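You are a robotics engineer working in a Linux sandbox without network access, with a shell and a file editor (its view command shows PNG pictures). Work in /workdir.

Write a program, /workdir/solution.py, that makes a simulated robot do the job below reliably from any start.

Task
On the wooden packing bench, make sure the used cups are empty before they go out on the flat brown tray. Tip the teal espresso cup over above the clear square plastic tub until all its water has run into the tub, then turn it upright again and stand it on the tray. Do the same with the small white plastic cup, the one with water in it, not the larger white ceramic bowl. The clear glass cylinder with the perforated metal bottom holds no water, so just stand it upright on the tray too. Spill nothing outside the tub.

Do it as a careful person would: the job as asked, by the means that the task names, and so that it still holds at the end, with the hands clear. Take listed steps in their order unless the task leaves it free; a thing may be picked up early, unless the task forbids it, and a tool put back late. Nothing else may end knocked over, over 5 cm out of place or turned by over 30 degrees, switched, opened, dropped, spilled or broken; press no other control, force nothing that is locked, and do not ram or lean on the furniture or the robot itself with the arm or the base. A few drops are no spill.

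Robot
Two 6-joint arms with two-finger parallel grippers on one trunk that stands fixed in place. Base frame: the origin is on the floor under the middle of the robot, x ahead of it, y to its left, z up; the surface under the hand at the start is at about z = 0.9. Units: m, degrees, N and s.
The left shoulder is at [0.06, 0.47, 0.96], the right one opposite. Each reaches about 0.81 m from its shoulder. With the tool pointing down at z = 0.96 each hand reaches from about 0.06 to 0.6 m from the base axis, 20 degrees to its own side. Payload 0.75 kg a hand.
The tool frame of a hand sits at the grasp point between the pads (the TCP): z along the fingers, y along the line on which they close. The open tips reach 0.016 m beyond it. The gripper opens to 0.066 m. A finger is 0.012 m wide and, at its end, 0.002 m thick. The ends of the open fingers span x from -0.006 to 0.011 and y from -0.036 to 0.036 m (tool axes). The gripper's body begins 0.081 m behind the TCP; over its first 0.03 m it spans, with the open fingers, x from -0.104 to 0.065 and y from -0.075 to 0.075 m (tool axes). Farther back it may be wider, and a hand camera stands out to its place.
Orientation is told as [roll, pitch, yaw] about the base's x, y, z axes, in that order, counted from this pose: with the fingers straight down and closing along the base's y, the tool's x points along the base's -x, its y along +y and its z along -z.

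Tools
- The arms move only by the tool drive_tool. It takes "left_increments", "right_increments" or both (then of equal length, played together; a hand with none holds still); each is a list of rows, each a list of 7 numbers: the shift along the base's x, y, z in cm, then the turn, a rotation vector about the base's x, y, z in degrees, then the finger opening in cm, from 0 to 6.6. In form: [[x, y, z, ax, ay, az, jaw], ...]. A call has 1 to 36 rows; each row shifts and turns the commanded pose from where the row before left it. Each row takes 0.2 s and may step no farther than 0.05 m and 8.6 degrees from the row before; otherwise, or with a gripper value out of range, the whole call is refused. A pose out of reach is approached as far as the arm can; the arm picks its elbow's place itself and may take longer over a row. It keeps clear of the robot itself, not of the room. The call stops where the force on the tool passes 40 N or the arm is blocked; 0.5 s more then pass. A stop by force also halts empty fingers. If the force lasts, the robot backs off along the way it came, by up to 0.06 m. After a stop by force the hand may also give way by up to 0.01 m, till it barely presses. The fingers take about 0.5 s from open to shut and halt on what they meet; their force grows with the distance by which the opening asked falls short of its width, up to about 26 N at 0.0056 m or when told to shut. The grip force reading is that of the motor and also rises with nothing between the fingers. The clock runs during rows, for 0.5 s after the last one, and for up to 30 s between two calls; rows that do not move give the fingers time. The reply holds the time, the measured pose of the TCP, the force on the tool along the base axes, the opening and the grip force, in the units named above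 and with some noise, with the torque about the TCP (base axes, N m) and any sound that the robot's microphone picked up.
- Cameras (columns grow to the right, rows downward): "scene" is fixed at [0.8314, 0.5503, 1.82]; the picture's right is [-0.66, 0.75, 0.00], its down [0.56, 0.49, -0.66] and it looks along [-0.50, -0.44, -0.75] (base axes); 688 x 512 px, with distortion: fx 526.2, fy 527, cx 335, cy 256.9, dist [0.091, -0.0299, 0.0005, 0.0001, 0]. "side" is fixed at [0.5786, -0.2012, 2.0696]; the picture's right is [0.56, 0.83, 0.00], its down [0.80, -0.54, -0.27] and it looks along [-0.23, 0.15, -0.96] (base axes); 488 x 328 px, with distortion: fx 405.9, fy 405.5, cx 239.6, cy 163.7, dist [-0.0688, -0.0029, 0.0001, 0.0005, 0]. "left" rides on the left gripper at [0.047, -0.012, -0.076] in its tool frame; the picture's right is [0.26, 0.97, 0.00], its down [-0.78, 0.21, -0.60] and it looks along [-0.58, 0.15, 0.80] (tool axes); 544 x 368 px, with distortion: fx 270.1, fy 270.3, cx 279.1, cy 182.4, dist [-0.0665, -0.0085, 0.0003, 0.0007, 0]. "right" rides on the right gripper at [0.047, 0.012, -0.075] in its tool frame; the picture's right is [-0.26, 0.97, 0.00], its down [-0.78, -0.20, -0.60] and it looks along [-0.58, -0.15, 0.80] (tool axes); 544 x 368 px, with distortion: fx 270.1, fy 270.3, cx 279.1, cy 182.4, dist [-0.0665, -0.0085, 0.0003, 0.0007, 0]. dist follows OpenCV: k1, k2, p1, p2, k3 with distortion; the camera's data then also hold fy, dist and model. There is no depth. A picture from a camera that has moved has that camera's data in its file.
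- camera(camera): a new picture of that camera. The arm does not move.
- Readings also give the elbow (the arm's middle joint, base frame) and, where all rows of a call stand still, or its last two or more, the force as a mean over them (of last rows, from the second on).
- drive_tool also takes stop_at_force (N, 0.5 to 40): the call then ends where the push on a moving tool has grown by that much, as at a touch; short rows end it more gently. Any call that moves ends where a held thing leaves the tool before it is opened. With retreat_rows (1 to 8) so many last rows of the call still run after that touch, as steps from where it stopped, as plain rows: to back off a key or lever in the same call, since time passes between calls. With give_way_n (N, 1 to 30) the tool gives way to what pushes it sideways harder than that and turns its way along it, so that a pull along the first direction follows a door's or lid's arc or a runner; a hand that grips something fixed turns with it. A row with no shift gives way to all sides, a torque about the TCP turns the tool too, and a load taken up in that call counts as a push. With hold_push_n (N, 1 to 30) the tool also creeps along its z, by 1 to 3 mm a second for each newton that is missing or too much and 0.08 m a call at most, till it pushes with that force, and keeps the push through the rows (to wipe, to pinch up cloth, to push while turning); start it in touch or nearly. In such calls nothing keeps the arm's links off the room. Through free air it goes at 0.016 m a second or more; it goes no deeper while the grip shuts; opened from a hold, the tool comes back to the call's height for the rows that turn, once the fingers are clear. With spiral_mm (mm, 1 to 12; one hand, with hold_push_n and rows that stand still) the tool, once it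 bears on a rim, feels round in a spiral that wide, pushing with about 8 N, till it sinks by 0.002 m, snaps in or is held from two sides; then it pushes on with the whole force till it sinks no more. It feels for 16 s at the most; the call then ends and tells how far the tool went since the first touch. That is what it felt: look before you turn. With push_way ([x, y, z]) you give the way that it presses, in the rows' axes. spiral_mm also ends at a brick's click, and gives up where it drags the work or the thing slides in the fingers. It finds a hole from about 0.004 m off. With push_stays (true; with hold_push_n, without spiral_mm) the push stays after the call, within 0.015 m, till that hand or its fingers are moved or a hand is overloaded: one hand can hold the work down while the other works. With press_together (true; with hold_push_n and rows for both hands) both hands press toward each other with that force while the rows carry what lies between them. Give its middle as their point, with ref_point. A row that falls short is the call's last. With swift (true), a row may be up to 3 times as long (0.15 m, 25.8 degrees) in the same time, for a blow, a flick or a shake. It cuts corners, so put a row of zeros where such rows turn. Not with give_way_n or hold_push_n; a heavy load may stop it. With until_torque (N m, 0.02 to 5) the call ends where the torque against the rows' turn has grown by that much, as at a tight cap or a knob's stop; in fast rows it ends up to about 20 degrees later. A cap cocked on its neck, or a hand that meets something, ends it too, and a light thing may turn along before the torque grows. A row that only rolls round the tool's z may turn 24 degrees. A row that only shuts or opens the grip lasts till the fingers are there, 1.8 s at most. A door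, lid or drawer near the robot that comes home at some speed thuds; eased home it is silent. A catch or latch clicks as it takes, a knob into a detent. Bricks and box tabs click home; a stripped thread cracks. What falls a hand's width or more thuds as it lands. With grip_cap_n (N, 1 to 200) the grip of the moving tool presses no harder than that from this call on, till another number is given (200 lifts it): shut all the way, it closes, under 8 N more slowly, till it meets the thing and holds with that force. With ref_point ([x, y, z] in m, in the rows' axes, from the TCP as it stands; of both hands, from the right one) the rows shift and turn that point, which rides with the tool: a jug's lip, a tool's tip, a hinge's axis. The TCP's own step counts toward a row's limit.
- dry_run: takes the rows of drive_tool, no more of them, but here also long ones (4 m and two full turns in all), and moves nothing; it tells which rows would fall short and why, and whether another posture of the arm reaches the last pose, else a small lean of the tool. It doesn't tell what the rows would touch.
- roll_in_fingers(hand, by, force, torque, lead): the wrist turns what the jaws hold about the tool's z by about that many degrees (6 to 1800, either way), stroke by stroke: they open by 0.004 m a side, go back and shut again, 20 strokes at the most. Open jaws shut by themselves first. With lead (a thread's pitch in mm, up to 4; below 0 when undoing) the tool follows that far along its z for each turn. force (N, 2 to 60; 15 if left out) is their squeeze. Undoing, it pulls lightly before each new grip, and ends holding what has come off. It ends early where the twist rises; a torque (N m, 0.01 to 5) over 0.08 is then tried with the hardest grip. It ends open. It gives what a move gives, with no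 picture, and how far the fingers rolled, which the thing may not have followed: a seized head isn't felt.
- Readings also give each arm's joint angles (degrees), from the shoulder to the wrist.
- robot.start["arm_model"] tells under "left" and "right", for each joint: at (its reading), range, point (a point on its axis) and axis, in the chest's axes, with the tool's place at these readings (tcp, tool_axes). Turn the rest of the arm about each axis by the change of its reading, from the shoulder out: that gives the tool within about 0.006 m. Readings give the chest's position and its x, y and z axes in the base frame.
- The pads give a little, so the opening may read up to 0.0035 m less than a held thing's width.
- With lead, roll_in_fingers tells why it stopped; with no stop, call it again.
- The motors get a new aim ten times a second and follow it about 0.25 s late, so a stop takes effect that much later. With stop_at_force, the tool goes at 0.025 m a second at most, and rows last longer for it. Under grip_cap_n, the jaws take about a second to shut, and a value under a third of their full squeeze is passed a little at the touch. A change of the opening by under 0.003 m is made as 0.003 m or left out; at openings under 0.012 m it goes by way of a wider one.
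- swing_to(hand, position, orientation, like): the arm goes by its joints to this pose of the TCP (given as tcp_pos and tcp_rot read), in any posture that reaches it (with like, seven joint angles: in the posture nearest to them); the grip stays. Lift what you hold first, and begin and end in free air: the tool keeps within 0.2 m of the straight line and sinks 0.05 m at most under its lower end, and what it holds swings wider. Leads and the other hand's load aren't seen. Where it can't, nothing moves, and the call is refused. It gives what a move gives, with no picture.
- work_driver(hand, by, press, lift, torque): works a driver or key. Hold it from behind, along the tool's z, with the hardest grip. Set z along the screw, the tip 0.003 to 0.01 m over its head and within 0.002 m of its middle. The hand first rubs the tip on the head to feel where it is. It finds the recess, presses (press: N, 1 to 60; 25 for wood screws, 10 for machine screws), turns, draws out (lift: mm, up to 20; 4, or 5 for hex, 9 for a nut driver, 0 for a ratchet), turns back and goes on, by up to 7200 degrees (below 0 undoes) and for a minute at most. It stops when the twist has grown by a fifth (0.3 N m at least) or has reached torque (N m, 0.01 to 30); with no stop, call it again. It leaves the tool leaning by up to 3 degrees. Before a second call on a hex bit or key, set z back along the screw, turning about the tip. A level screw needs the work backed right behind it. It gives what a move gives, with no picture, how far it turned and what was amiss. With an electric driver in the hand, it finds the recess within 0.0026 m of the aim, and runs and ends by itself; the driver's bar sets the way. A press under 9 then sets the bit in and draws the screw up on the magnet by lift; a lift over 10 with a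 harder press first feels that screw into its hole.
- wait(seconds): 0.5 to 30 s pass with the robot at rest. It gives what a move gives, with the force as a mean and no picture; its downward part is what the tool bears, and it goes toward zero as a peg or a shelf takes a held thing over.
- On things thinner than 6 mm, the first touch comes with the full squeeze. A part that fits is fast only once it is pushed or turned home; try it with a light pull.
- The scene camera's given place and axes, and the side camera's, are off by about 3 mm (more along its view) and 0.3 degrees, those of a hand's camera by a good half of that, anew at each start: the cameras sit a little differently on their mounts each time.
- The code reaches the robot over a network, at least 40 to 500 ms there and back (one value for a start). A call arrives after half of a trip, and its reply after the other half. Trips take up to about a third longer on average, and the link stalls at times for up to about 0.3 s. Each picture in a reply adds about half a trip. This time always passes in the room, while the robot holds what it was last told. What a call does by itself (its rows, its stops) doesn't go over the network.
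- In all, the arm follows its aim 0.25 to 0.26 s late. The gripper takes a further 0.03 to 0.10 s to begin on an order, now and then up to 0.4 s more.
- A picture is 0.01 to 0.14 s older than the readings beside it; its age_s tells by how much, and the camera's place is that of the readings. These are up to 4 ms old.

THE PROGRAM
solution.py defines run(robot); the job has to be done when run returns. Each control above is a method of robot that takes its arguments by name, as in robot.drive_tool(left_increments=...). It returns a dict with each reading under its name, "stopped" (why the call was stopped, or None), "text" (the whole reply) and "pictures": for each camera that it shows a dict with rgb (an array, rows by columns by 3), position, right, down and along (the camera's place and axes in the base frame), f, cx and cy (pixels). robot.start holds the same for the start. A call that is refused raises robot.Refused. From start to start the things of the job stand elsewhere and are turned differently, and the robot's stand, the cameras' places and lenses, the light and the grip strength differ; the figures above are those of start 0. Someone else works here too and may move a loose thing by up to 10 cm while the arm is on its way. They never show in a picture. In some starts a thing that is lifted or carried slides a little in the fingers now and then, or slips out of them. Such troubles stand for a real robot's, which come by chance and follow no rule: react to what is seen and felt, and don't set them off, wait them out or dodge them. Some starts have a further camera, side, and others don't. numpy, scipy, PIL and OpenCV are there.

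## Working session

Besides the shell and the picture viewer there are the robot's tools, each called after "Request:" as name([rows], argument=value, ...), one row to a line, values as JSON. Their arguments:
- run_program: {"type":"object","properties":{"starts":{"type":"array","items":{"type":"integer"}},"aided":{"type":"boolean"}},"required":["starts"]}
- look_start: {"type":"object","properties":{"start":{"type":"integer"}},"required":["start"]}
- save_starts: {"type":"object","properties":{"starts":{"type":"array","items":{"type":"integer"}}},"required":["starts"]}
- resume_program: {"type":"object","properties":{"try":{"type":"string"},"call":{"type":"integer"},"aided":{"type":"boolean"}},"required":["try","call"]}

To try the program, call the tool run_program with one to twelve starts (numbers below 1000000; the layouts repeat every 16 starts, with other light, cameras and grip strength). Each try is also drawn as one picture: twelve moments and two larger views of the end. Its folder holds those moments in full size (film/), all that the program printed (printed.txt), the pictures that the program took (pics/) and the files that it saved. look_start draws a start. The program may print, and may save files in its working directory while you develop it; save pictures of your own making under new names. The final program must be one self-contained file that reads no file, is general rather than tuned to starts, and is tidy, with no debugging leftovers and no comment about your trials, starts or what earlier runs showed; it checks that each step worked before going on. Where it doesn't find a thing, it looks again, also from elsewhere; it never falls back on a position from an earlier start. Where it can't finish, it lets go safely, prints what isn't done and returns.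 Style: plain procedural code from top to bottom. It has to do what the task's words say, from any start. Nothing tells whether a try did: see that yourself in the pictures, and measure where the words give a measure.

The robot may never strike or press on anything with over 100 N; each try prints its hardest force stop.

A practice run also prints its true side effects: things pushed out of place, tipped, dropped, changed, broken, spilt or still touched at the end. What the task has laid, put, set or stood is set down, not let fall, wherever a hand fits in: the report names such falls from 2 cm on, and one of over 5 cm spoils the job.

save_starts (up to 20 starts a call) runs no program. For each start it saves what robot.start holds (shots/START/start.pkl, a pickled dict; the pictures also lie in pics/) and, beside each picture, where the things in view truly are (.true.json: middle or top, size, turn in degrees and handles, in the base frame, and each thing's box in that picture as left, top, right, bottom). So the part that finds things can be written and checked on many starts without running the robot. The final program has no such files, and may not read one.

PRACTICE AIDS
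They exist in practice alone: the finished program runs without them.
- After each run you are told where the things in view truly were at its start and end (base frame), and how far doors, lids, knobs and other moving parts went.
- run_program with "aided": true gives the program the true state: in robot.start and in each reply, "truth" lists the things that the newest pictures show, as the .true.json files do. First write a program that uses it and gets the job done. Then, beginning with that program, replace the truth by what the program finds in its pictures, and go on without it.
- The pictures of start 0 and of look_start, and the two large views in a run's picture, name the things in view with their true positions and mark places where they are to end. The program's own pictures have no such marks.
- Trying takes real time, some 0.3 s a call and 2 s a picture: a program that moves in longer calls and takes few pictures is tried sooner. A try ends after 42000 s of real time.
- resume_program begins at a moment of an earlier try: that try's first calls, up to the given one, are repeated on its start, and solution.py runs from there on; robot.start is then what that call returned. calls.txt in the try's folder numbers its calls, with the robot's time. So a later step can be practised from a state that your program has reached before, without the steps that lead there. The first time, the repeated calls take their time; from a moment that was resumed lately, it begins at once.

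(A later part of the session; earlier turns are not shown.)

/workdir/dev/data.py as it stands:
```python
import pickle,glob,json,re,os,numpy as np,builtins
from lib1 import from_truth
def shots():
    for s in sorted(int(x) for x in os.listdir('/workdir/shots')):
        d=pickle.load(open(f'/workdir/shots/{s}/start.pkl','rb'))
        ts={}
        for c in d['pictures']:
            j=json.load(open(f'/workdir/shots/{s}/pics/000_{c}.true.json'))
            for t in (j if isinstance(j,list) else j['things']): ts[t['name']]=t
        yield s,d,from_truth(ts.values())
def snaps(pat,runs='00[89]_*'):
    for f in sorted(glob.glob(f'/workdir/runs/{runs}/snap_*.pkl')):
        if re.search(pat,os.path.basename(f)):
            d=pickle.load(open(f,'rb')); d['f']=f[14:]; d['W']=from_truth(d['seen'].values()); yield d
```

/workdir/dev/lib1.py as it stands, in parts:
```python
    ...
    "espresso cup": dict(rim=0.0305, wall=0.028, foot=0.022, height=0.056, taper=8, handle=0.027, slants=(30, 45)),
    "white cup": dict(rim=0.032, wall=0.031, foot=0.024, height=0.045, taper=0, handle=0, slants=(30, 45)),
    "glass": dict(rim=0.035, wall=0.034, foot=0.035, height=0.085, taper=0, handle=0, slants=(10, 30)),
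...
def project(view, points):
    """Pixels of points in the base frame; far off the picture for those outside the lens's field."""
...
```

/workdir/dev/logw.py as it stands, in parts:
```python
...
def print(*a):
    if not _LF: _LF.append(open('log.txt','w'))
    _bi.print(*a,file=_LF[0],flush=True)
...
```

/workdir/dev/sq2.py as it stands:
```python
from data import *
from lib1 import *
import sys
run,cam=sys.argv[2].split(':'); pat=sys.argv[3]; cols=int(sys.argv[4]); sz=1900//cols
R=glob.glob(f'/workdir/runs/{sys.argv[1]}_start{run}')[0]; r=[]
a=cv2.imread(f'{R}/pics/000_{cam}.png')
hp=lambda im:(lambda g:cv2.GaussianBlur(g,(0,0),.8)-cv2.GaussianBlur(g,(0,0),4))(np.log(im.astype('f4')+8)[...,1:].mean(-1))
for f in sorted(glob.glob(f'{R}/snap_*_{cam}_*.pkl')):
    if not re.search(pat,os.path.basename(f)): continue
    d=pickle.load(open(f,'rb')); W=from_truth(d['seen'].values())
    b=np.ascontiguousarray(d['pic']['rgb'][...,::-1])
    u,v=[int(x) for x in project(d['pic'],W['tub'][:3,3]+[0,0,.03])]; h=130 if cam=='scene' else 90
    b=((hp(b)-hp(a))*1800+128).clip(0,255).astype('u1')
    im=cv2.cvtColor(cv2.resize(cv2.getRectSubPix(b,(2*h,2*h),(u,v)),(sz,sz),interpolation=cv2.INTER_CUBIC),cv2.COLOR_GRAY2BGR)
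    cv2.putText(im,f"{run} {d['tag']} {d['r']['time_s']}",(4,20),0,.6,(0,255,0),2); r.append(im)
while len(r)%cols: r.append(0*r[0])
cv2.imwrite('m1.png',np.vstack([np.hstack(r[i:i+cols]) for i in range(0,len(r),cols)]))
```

View /workdir/dev/m1.png

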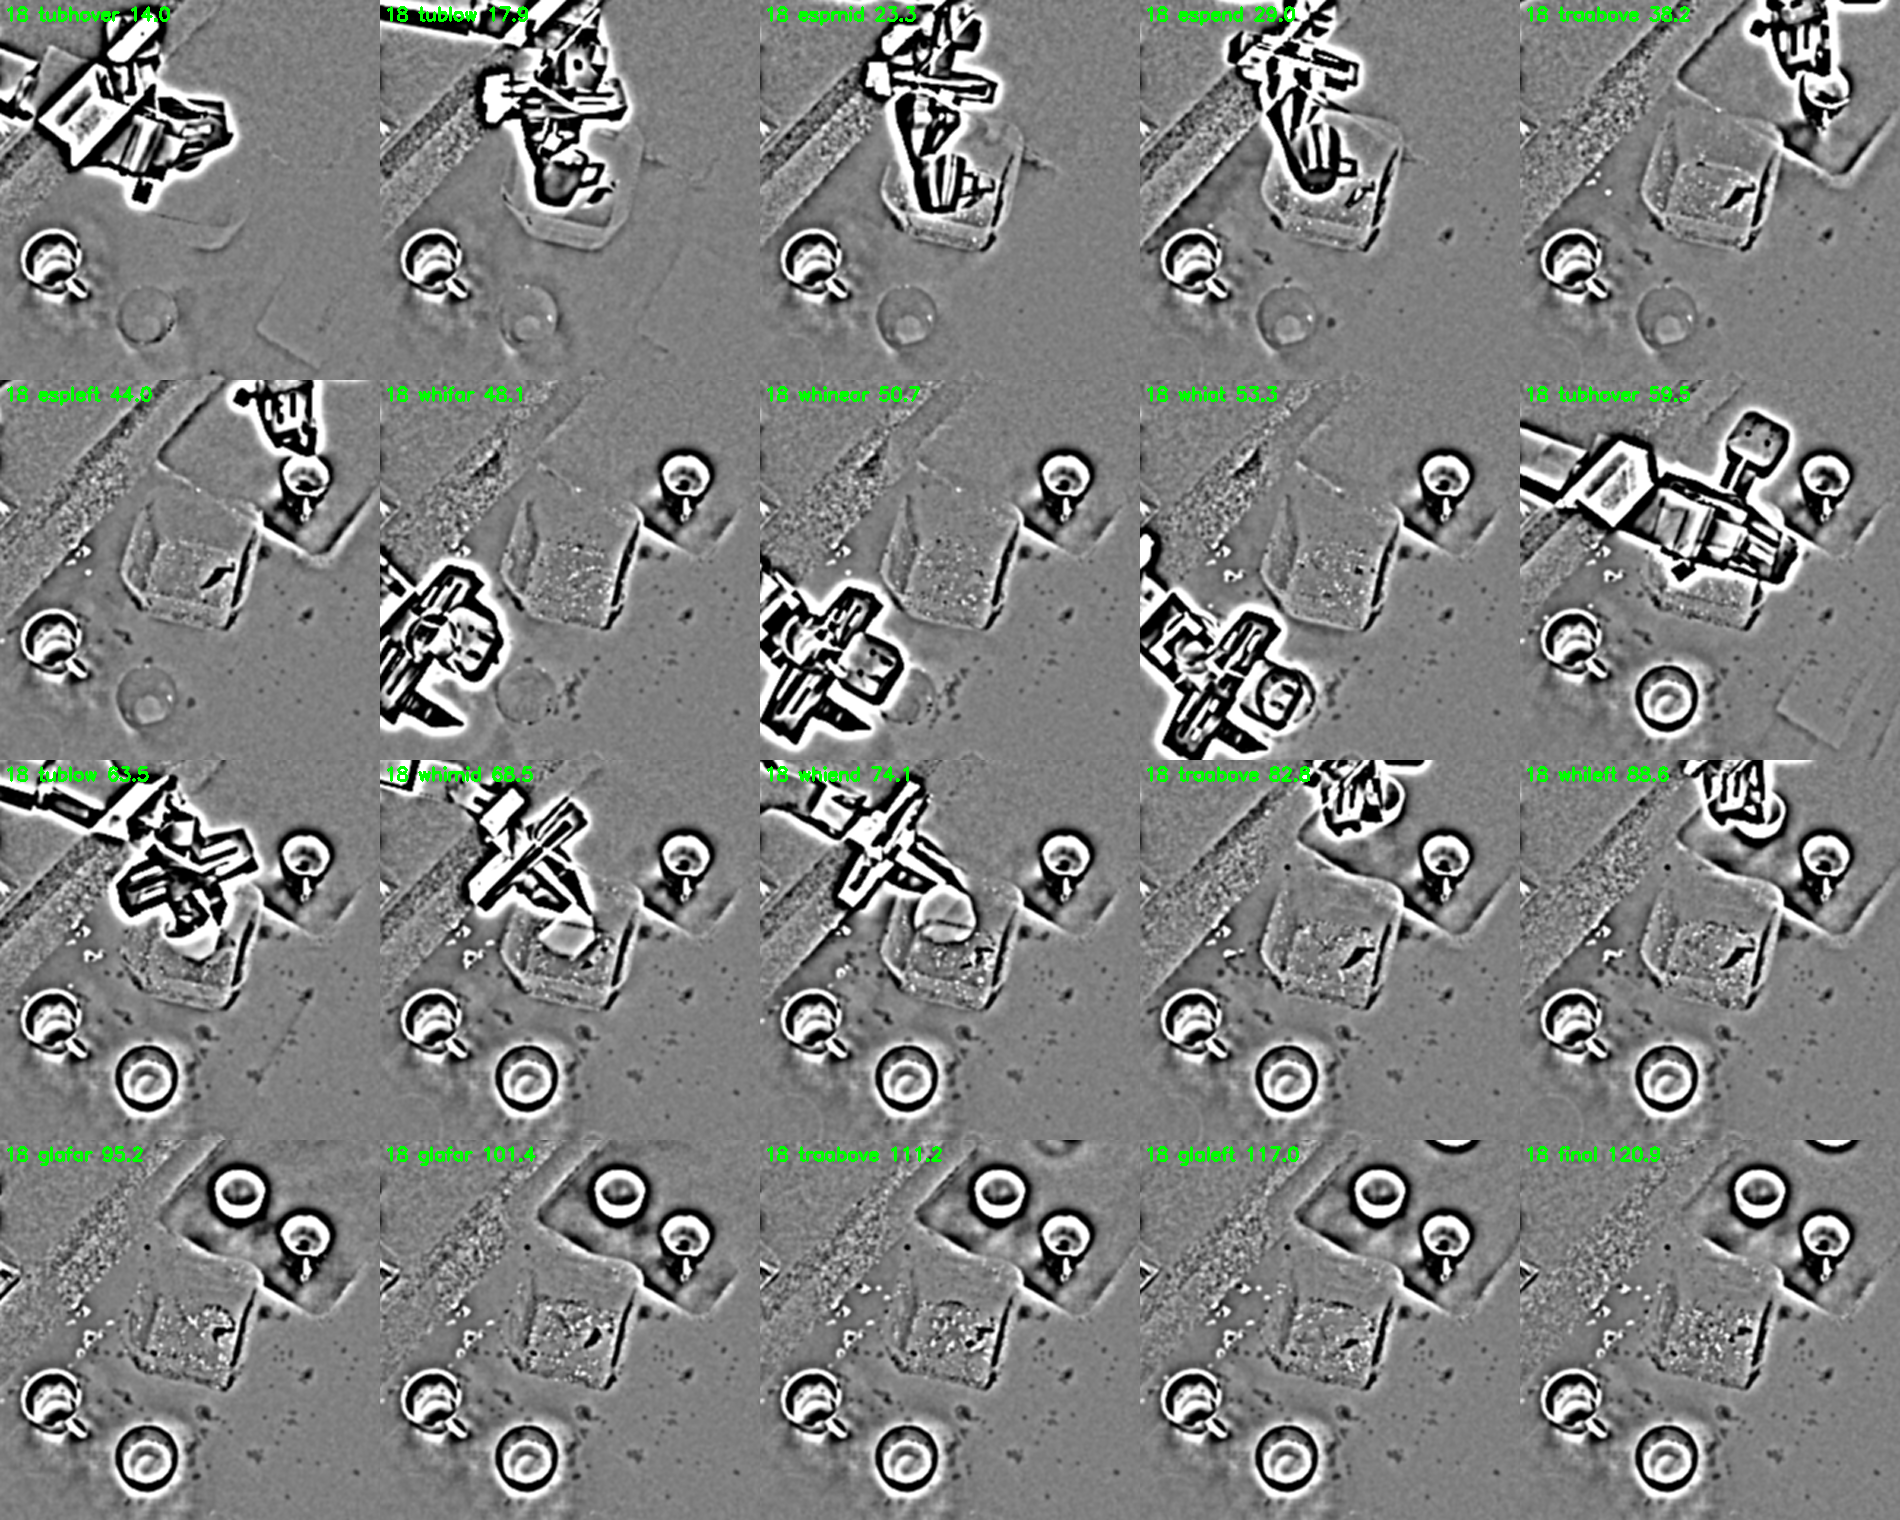

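```bash
cd /workdir/dev; cat > tb.py <<'E'
from data import *
import sys
cur=None
for d in snaps('_scene_',sys.argv[1]):
    run=d['f'].split('/')[0]
    t=[t for t in d['truth'] if t['name']=='food tub']
    if run!=cur: print('\n',run,end=' '); cur=run; last=None
    if t:
        t=t[0]; k=(t['centre'],t['yaw'],t['tilt'])
        if k!=last: print(d['tag'],k,end='; '); last=k
E
python3 tb.py '013*'; python3 - <<'E'
import pickle,glob
d=pickle.load(open(glob.glob('/workdir/runs/013_start18/snap_*scene_final.pkl')[0],'rb'))
for t in d['truth']: print(t)
E
python3 sq2.py 013 9:scene 'tub|mid|end|above|left.pkl|whifar|glafar|final' 5
```

```text
 013_start0 espfar ([0.463, -0.11, 0.947], 90.0, 0); 
 013_start1 espfar ([0.546, -0.265, 0.947], 90.0, 0); tublow ([0.546, -0.265, 0.947], 91.0, 0); espend ([0.546, -0.265, 0.947], 90.0, 0); whifar ([0.546, -0.265, 0.947], 91.0, 0); whinear ([0.546, -0.265, 0.947], 90.0, 0); whiat ([0.546, -0.265, 0.947], 91.0, 0); whimid ([0.546, -0.265, 0.947], 90.0, 0); 
 013_start10 espfar ([0.4, -0.289, 0.947], 164.0, 0); 
 013_start12 espfar ([0.39, -0.2, 0.947], 90.0, 0); 
 013_start18 espfar ([0.449, -0.272, 0.947], -67.0, 0); 
 013_start23 espfar ([0.439, -0.067, 0.947], 88.0, 0); 
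 013_start3 espfar ([0.49, -0.2, 0.947], 90.0, 0); 
 013_start9 espfar ([0.464, -0.274, 0.947], -14.0, 0); {'name': 'espresso cup', 'centre': [0.498, -0.098, 0.932], 'size': [0.088, 0.061, 0.056], 'yaw': -58.0, 'tilt': 0, 'foot_top_z': [0.904, 0.96]}
{'name': 'food tub', 'centre': [0.449, -0.272, 0.947], 'size': [0.145, 0.145, 0.095], 'yaw': -67.0, 'tilt': 0, 'foot_top_z': [0.9, 0.995]}
{'name': 'serving tray', 'centre': [0.43, 0.02, 0.908], 'size': [0.36, 0.27, 0.016], 'yaw': 90.0, 'tilt': 0, 'foot_top_z': [0.9, 0.916]}
{'name': 'powder measure', 'centre': [0.38, -0.069, 0.927], 'size': [0.064, 0.064, 0.045], 'yaw': -145.0, 'tilt': 0, 'foot_top_z': [0.904, 0.949]}
{'name': 'grounds cylinder', 'centre': [0.385, 0.117, 0.946], 'size': [0.07, 0.07, 0.085], 'yaw': -17.0, 'tilt': 0, 'foot_top_z': [0.904, 0.989]}
{'name': 'decaf stamp', 'centre': [0.6, -0.45, 0.935], 'size': [0.054, 0.032, 0.07], 'yaw': -90.0, 'tilt': 0, 'foot_top_z': [0.9, 0.97]}
{'name': 'passed stamp', 'centre': [0.6, -0.525, 0.935], 'size': [0.054, 0.032, 0.07], 'yaw': -90.0, 'tilt': 0, 'foot_top_z': [0.9, 0.97]}
{'name': 'bench brush', 'centre': [0.6, 0.37, 0.907], 'size': [0.17, 0.032, 0.014], 'yaw': -82.0, 'tilt': 0, 'foot_top_z': [0.9, 0.914]}
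{'name': 'cupping bowl', 'centre': [0.63, 0.56, 0.931], 'size': [0.088, 0.084, 0.061], 'yaw': -90.0, 'tilt': 0, 'foot_top_z': [0.9, 0.961]}
{'name': 'cupping bowl', 'centre': [0.63, 0.665, 0.931], 'size': [0.088, 0.084, 0.061], 'yaw': -90.0, 'tilt': 0, 'foot_top_z': [0.9, 0.961]}
```

View /workdir/dev/m1.png

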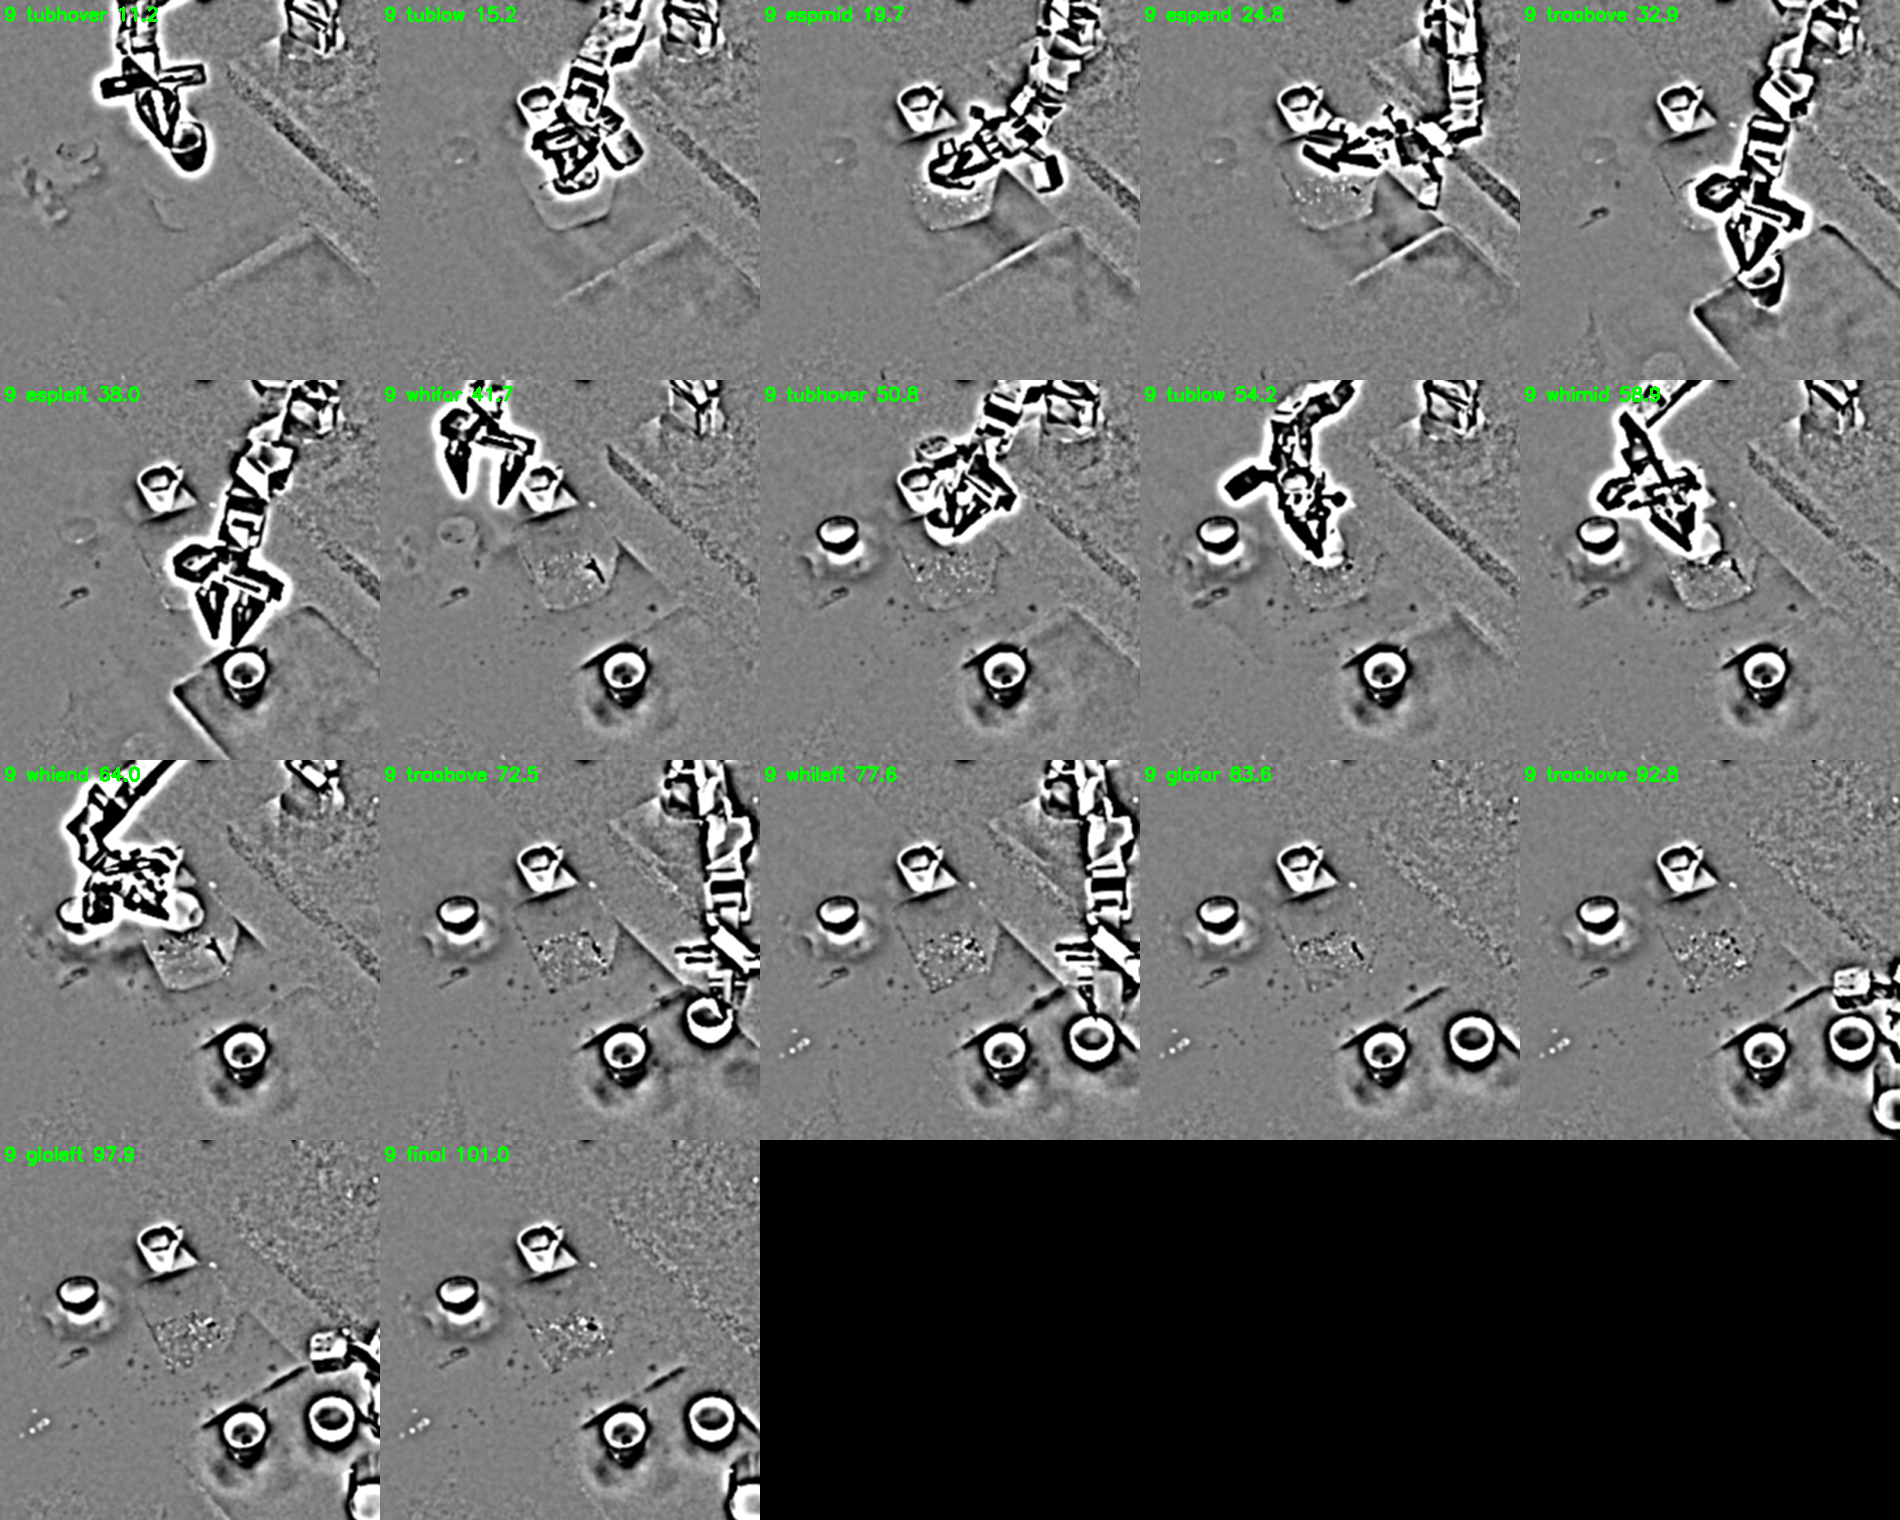

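```bash
cd /workdir/dev; python3 sq2.py 013 23:scene 'tub|mid|end|above|left.pkl|whifar|glafar|final' 5; cp m1.png m2.png;  python3 sq2.py 013 3:scene 'tub|mid|end|above|left.pkl|whi|glafar|final' 5
```

```text
(no output)
```

View /workdir/dev/m2.png

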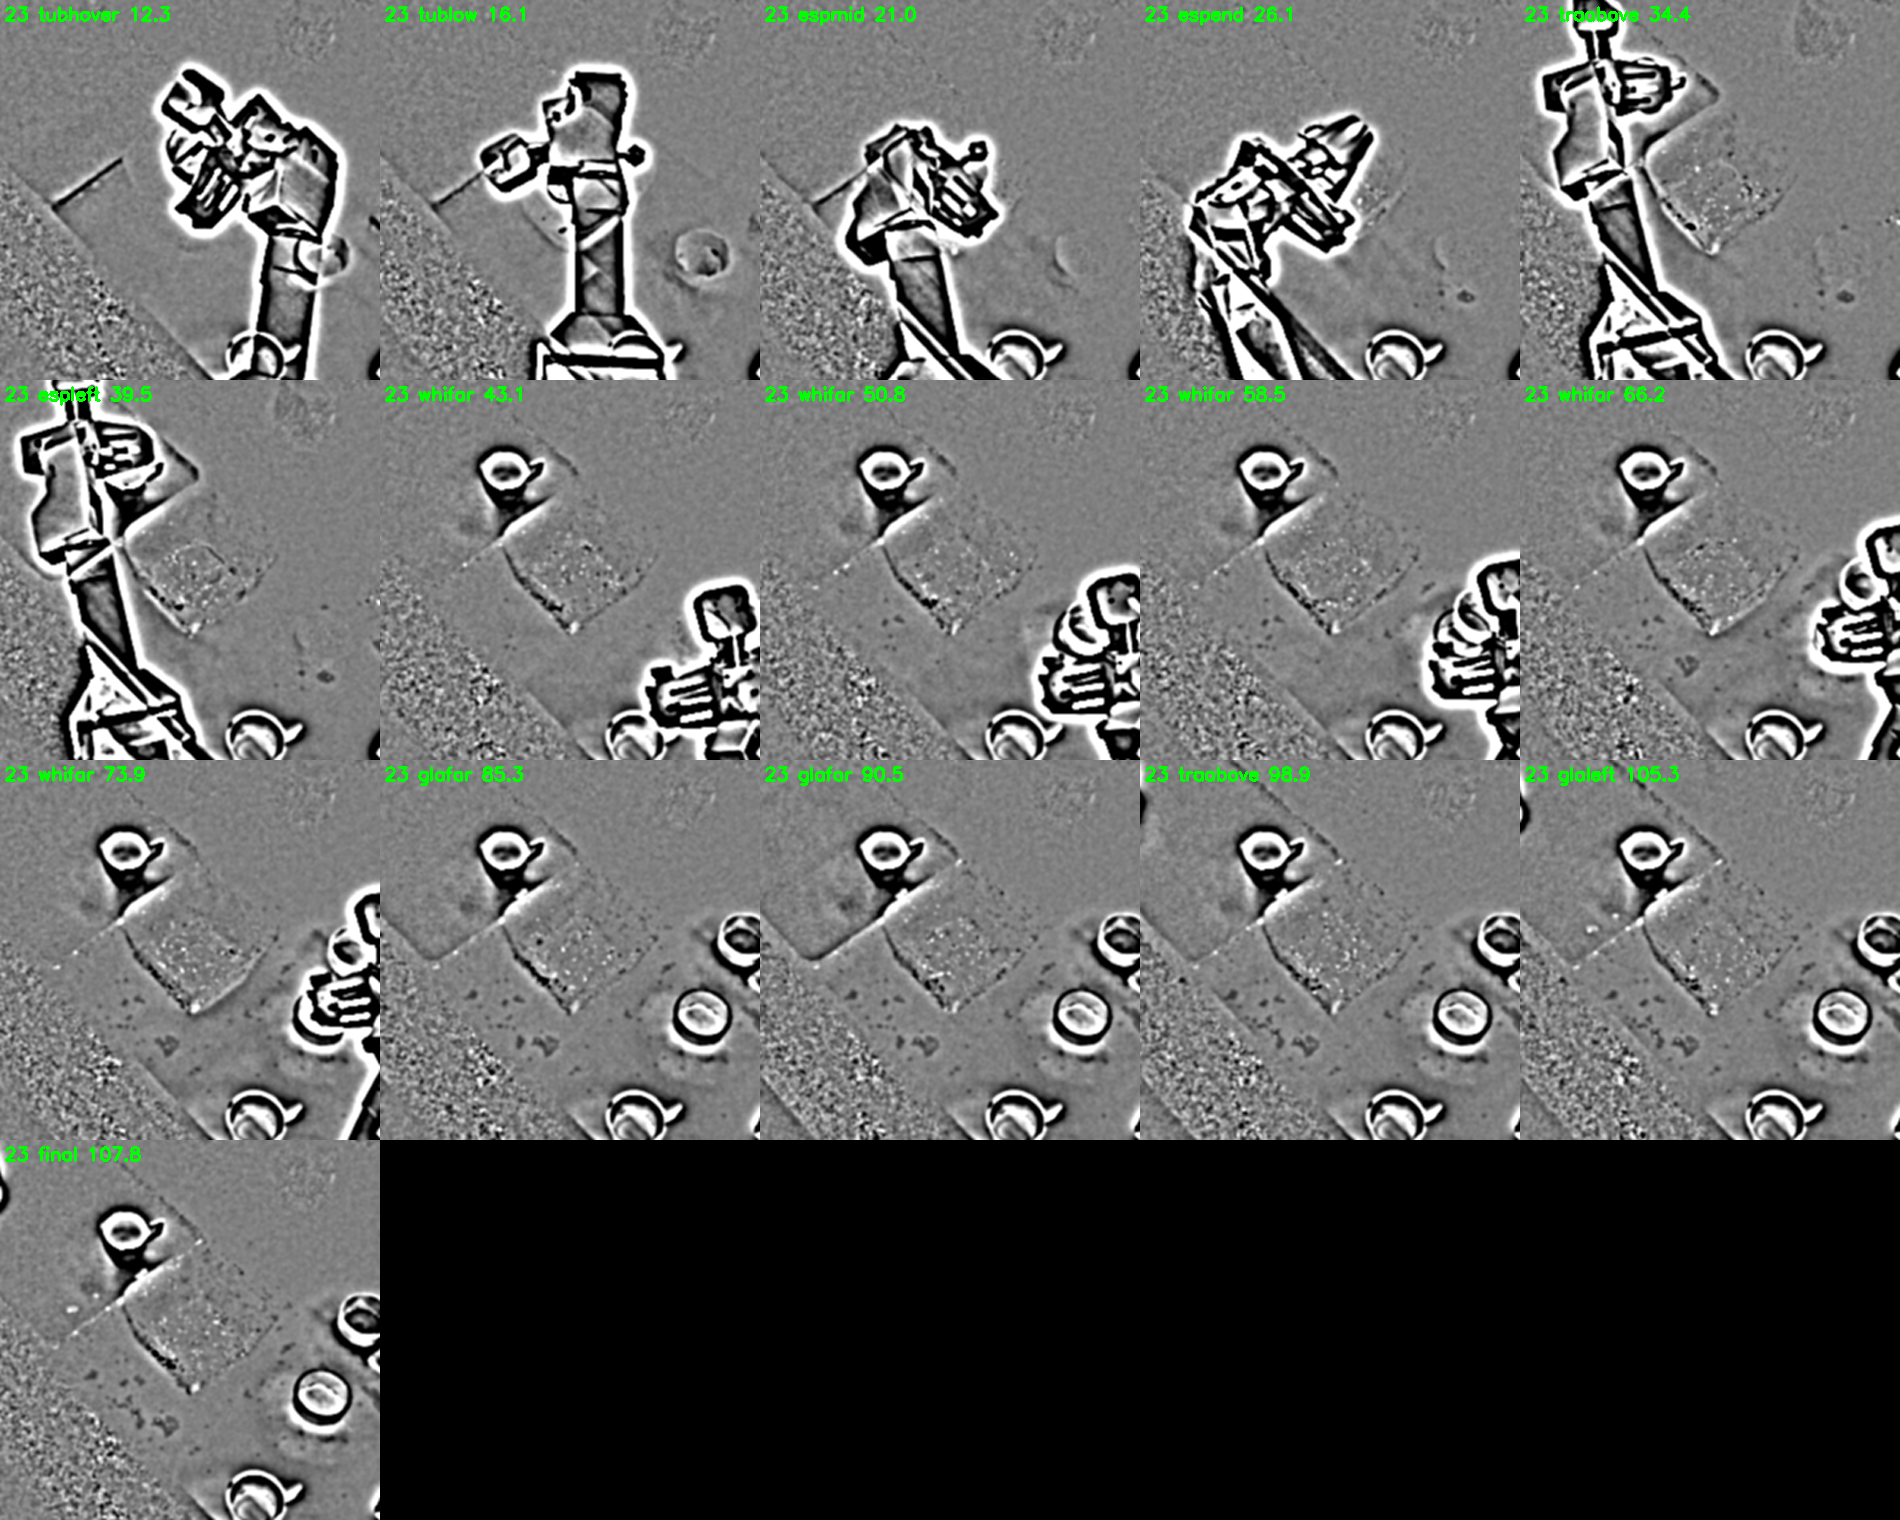

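View /workdir/dev/m1.png

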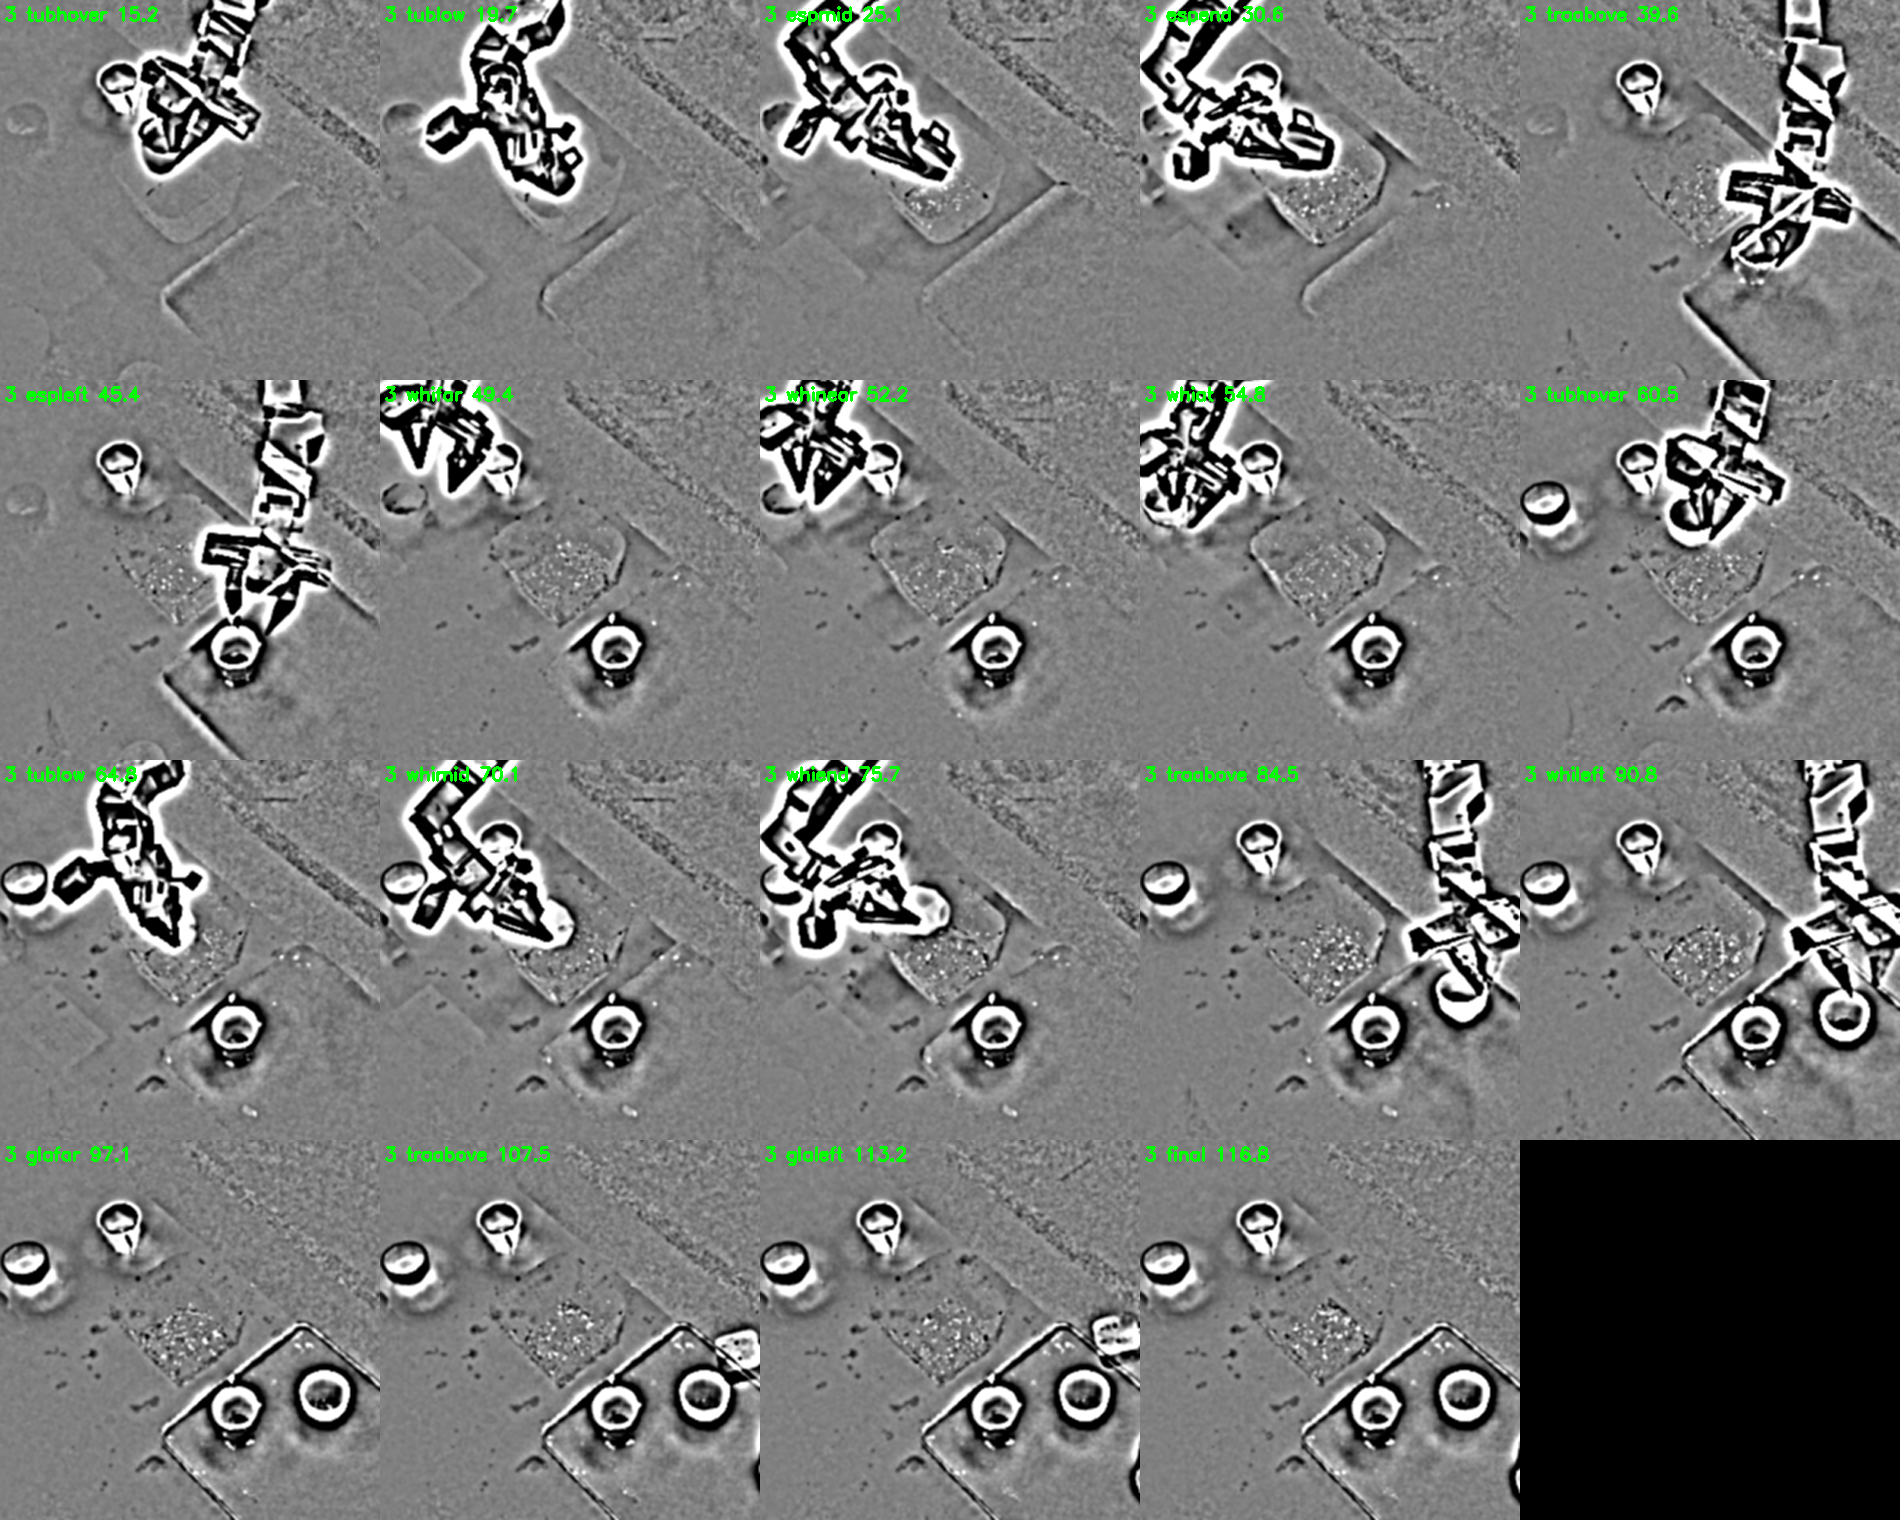

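```bash
cd /workdir/dev; python3 - <<'E'
from data import *
from lib1 import *
rows=[]
for pat,n in (('right_espnear','espresso cup'),('right_whinear','white cup')):
    r=[]
    for s in (1,3,18,9,10,12,23,0):
        d=next(snaps(pat,f'013_start{s}'))
        u,v=project(d['pic'],d['W'][n][:3,3])
        im=cv2.resize(cv2.getRectSubPix(np.ascontiguousarray(d['pic']['rgb'][...,::-1]),(190,190),(float(u),float(v))),(235,235))[::-1,::-1].copy()
        cv2.putText(im,str(s),(4,20),0,.7,(0,255,0),2); r.append(im)
    rows.append(np.hstack(r))
r=[]
for s in (1,3,18,9,10,12):
    d=list(snaps('right_tublow',f'013_start{s}'))[-1]
    im=cv2.resize(d['pic']['rgb'][::-1,::-1,::-1],(626,423)).copy(); cv2.putText(im,str(s),(4,20),0,.7,(0,255,0),2); r.append(im)
rows+=[np.pad(np.hstack(r[i:i+3]),((0,0),(0,2),(0,0))) for i in (0,3)]
cv2.imwrite('m1.png',np.vstack(rows))
E
```

```text
(no output)
```

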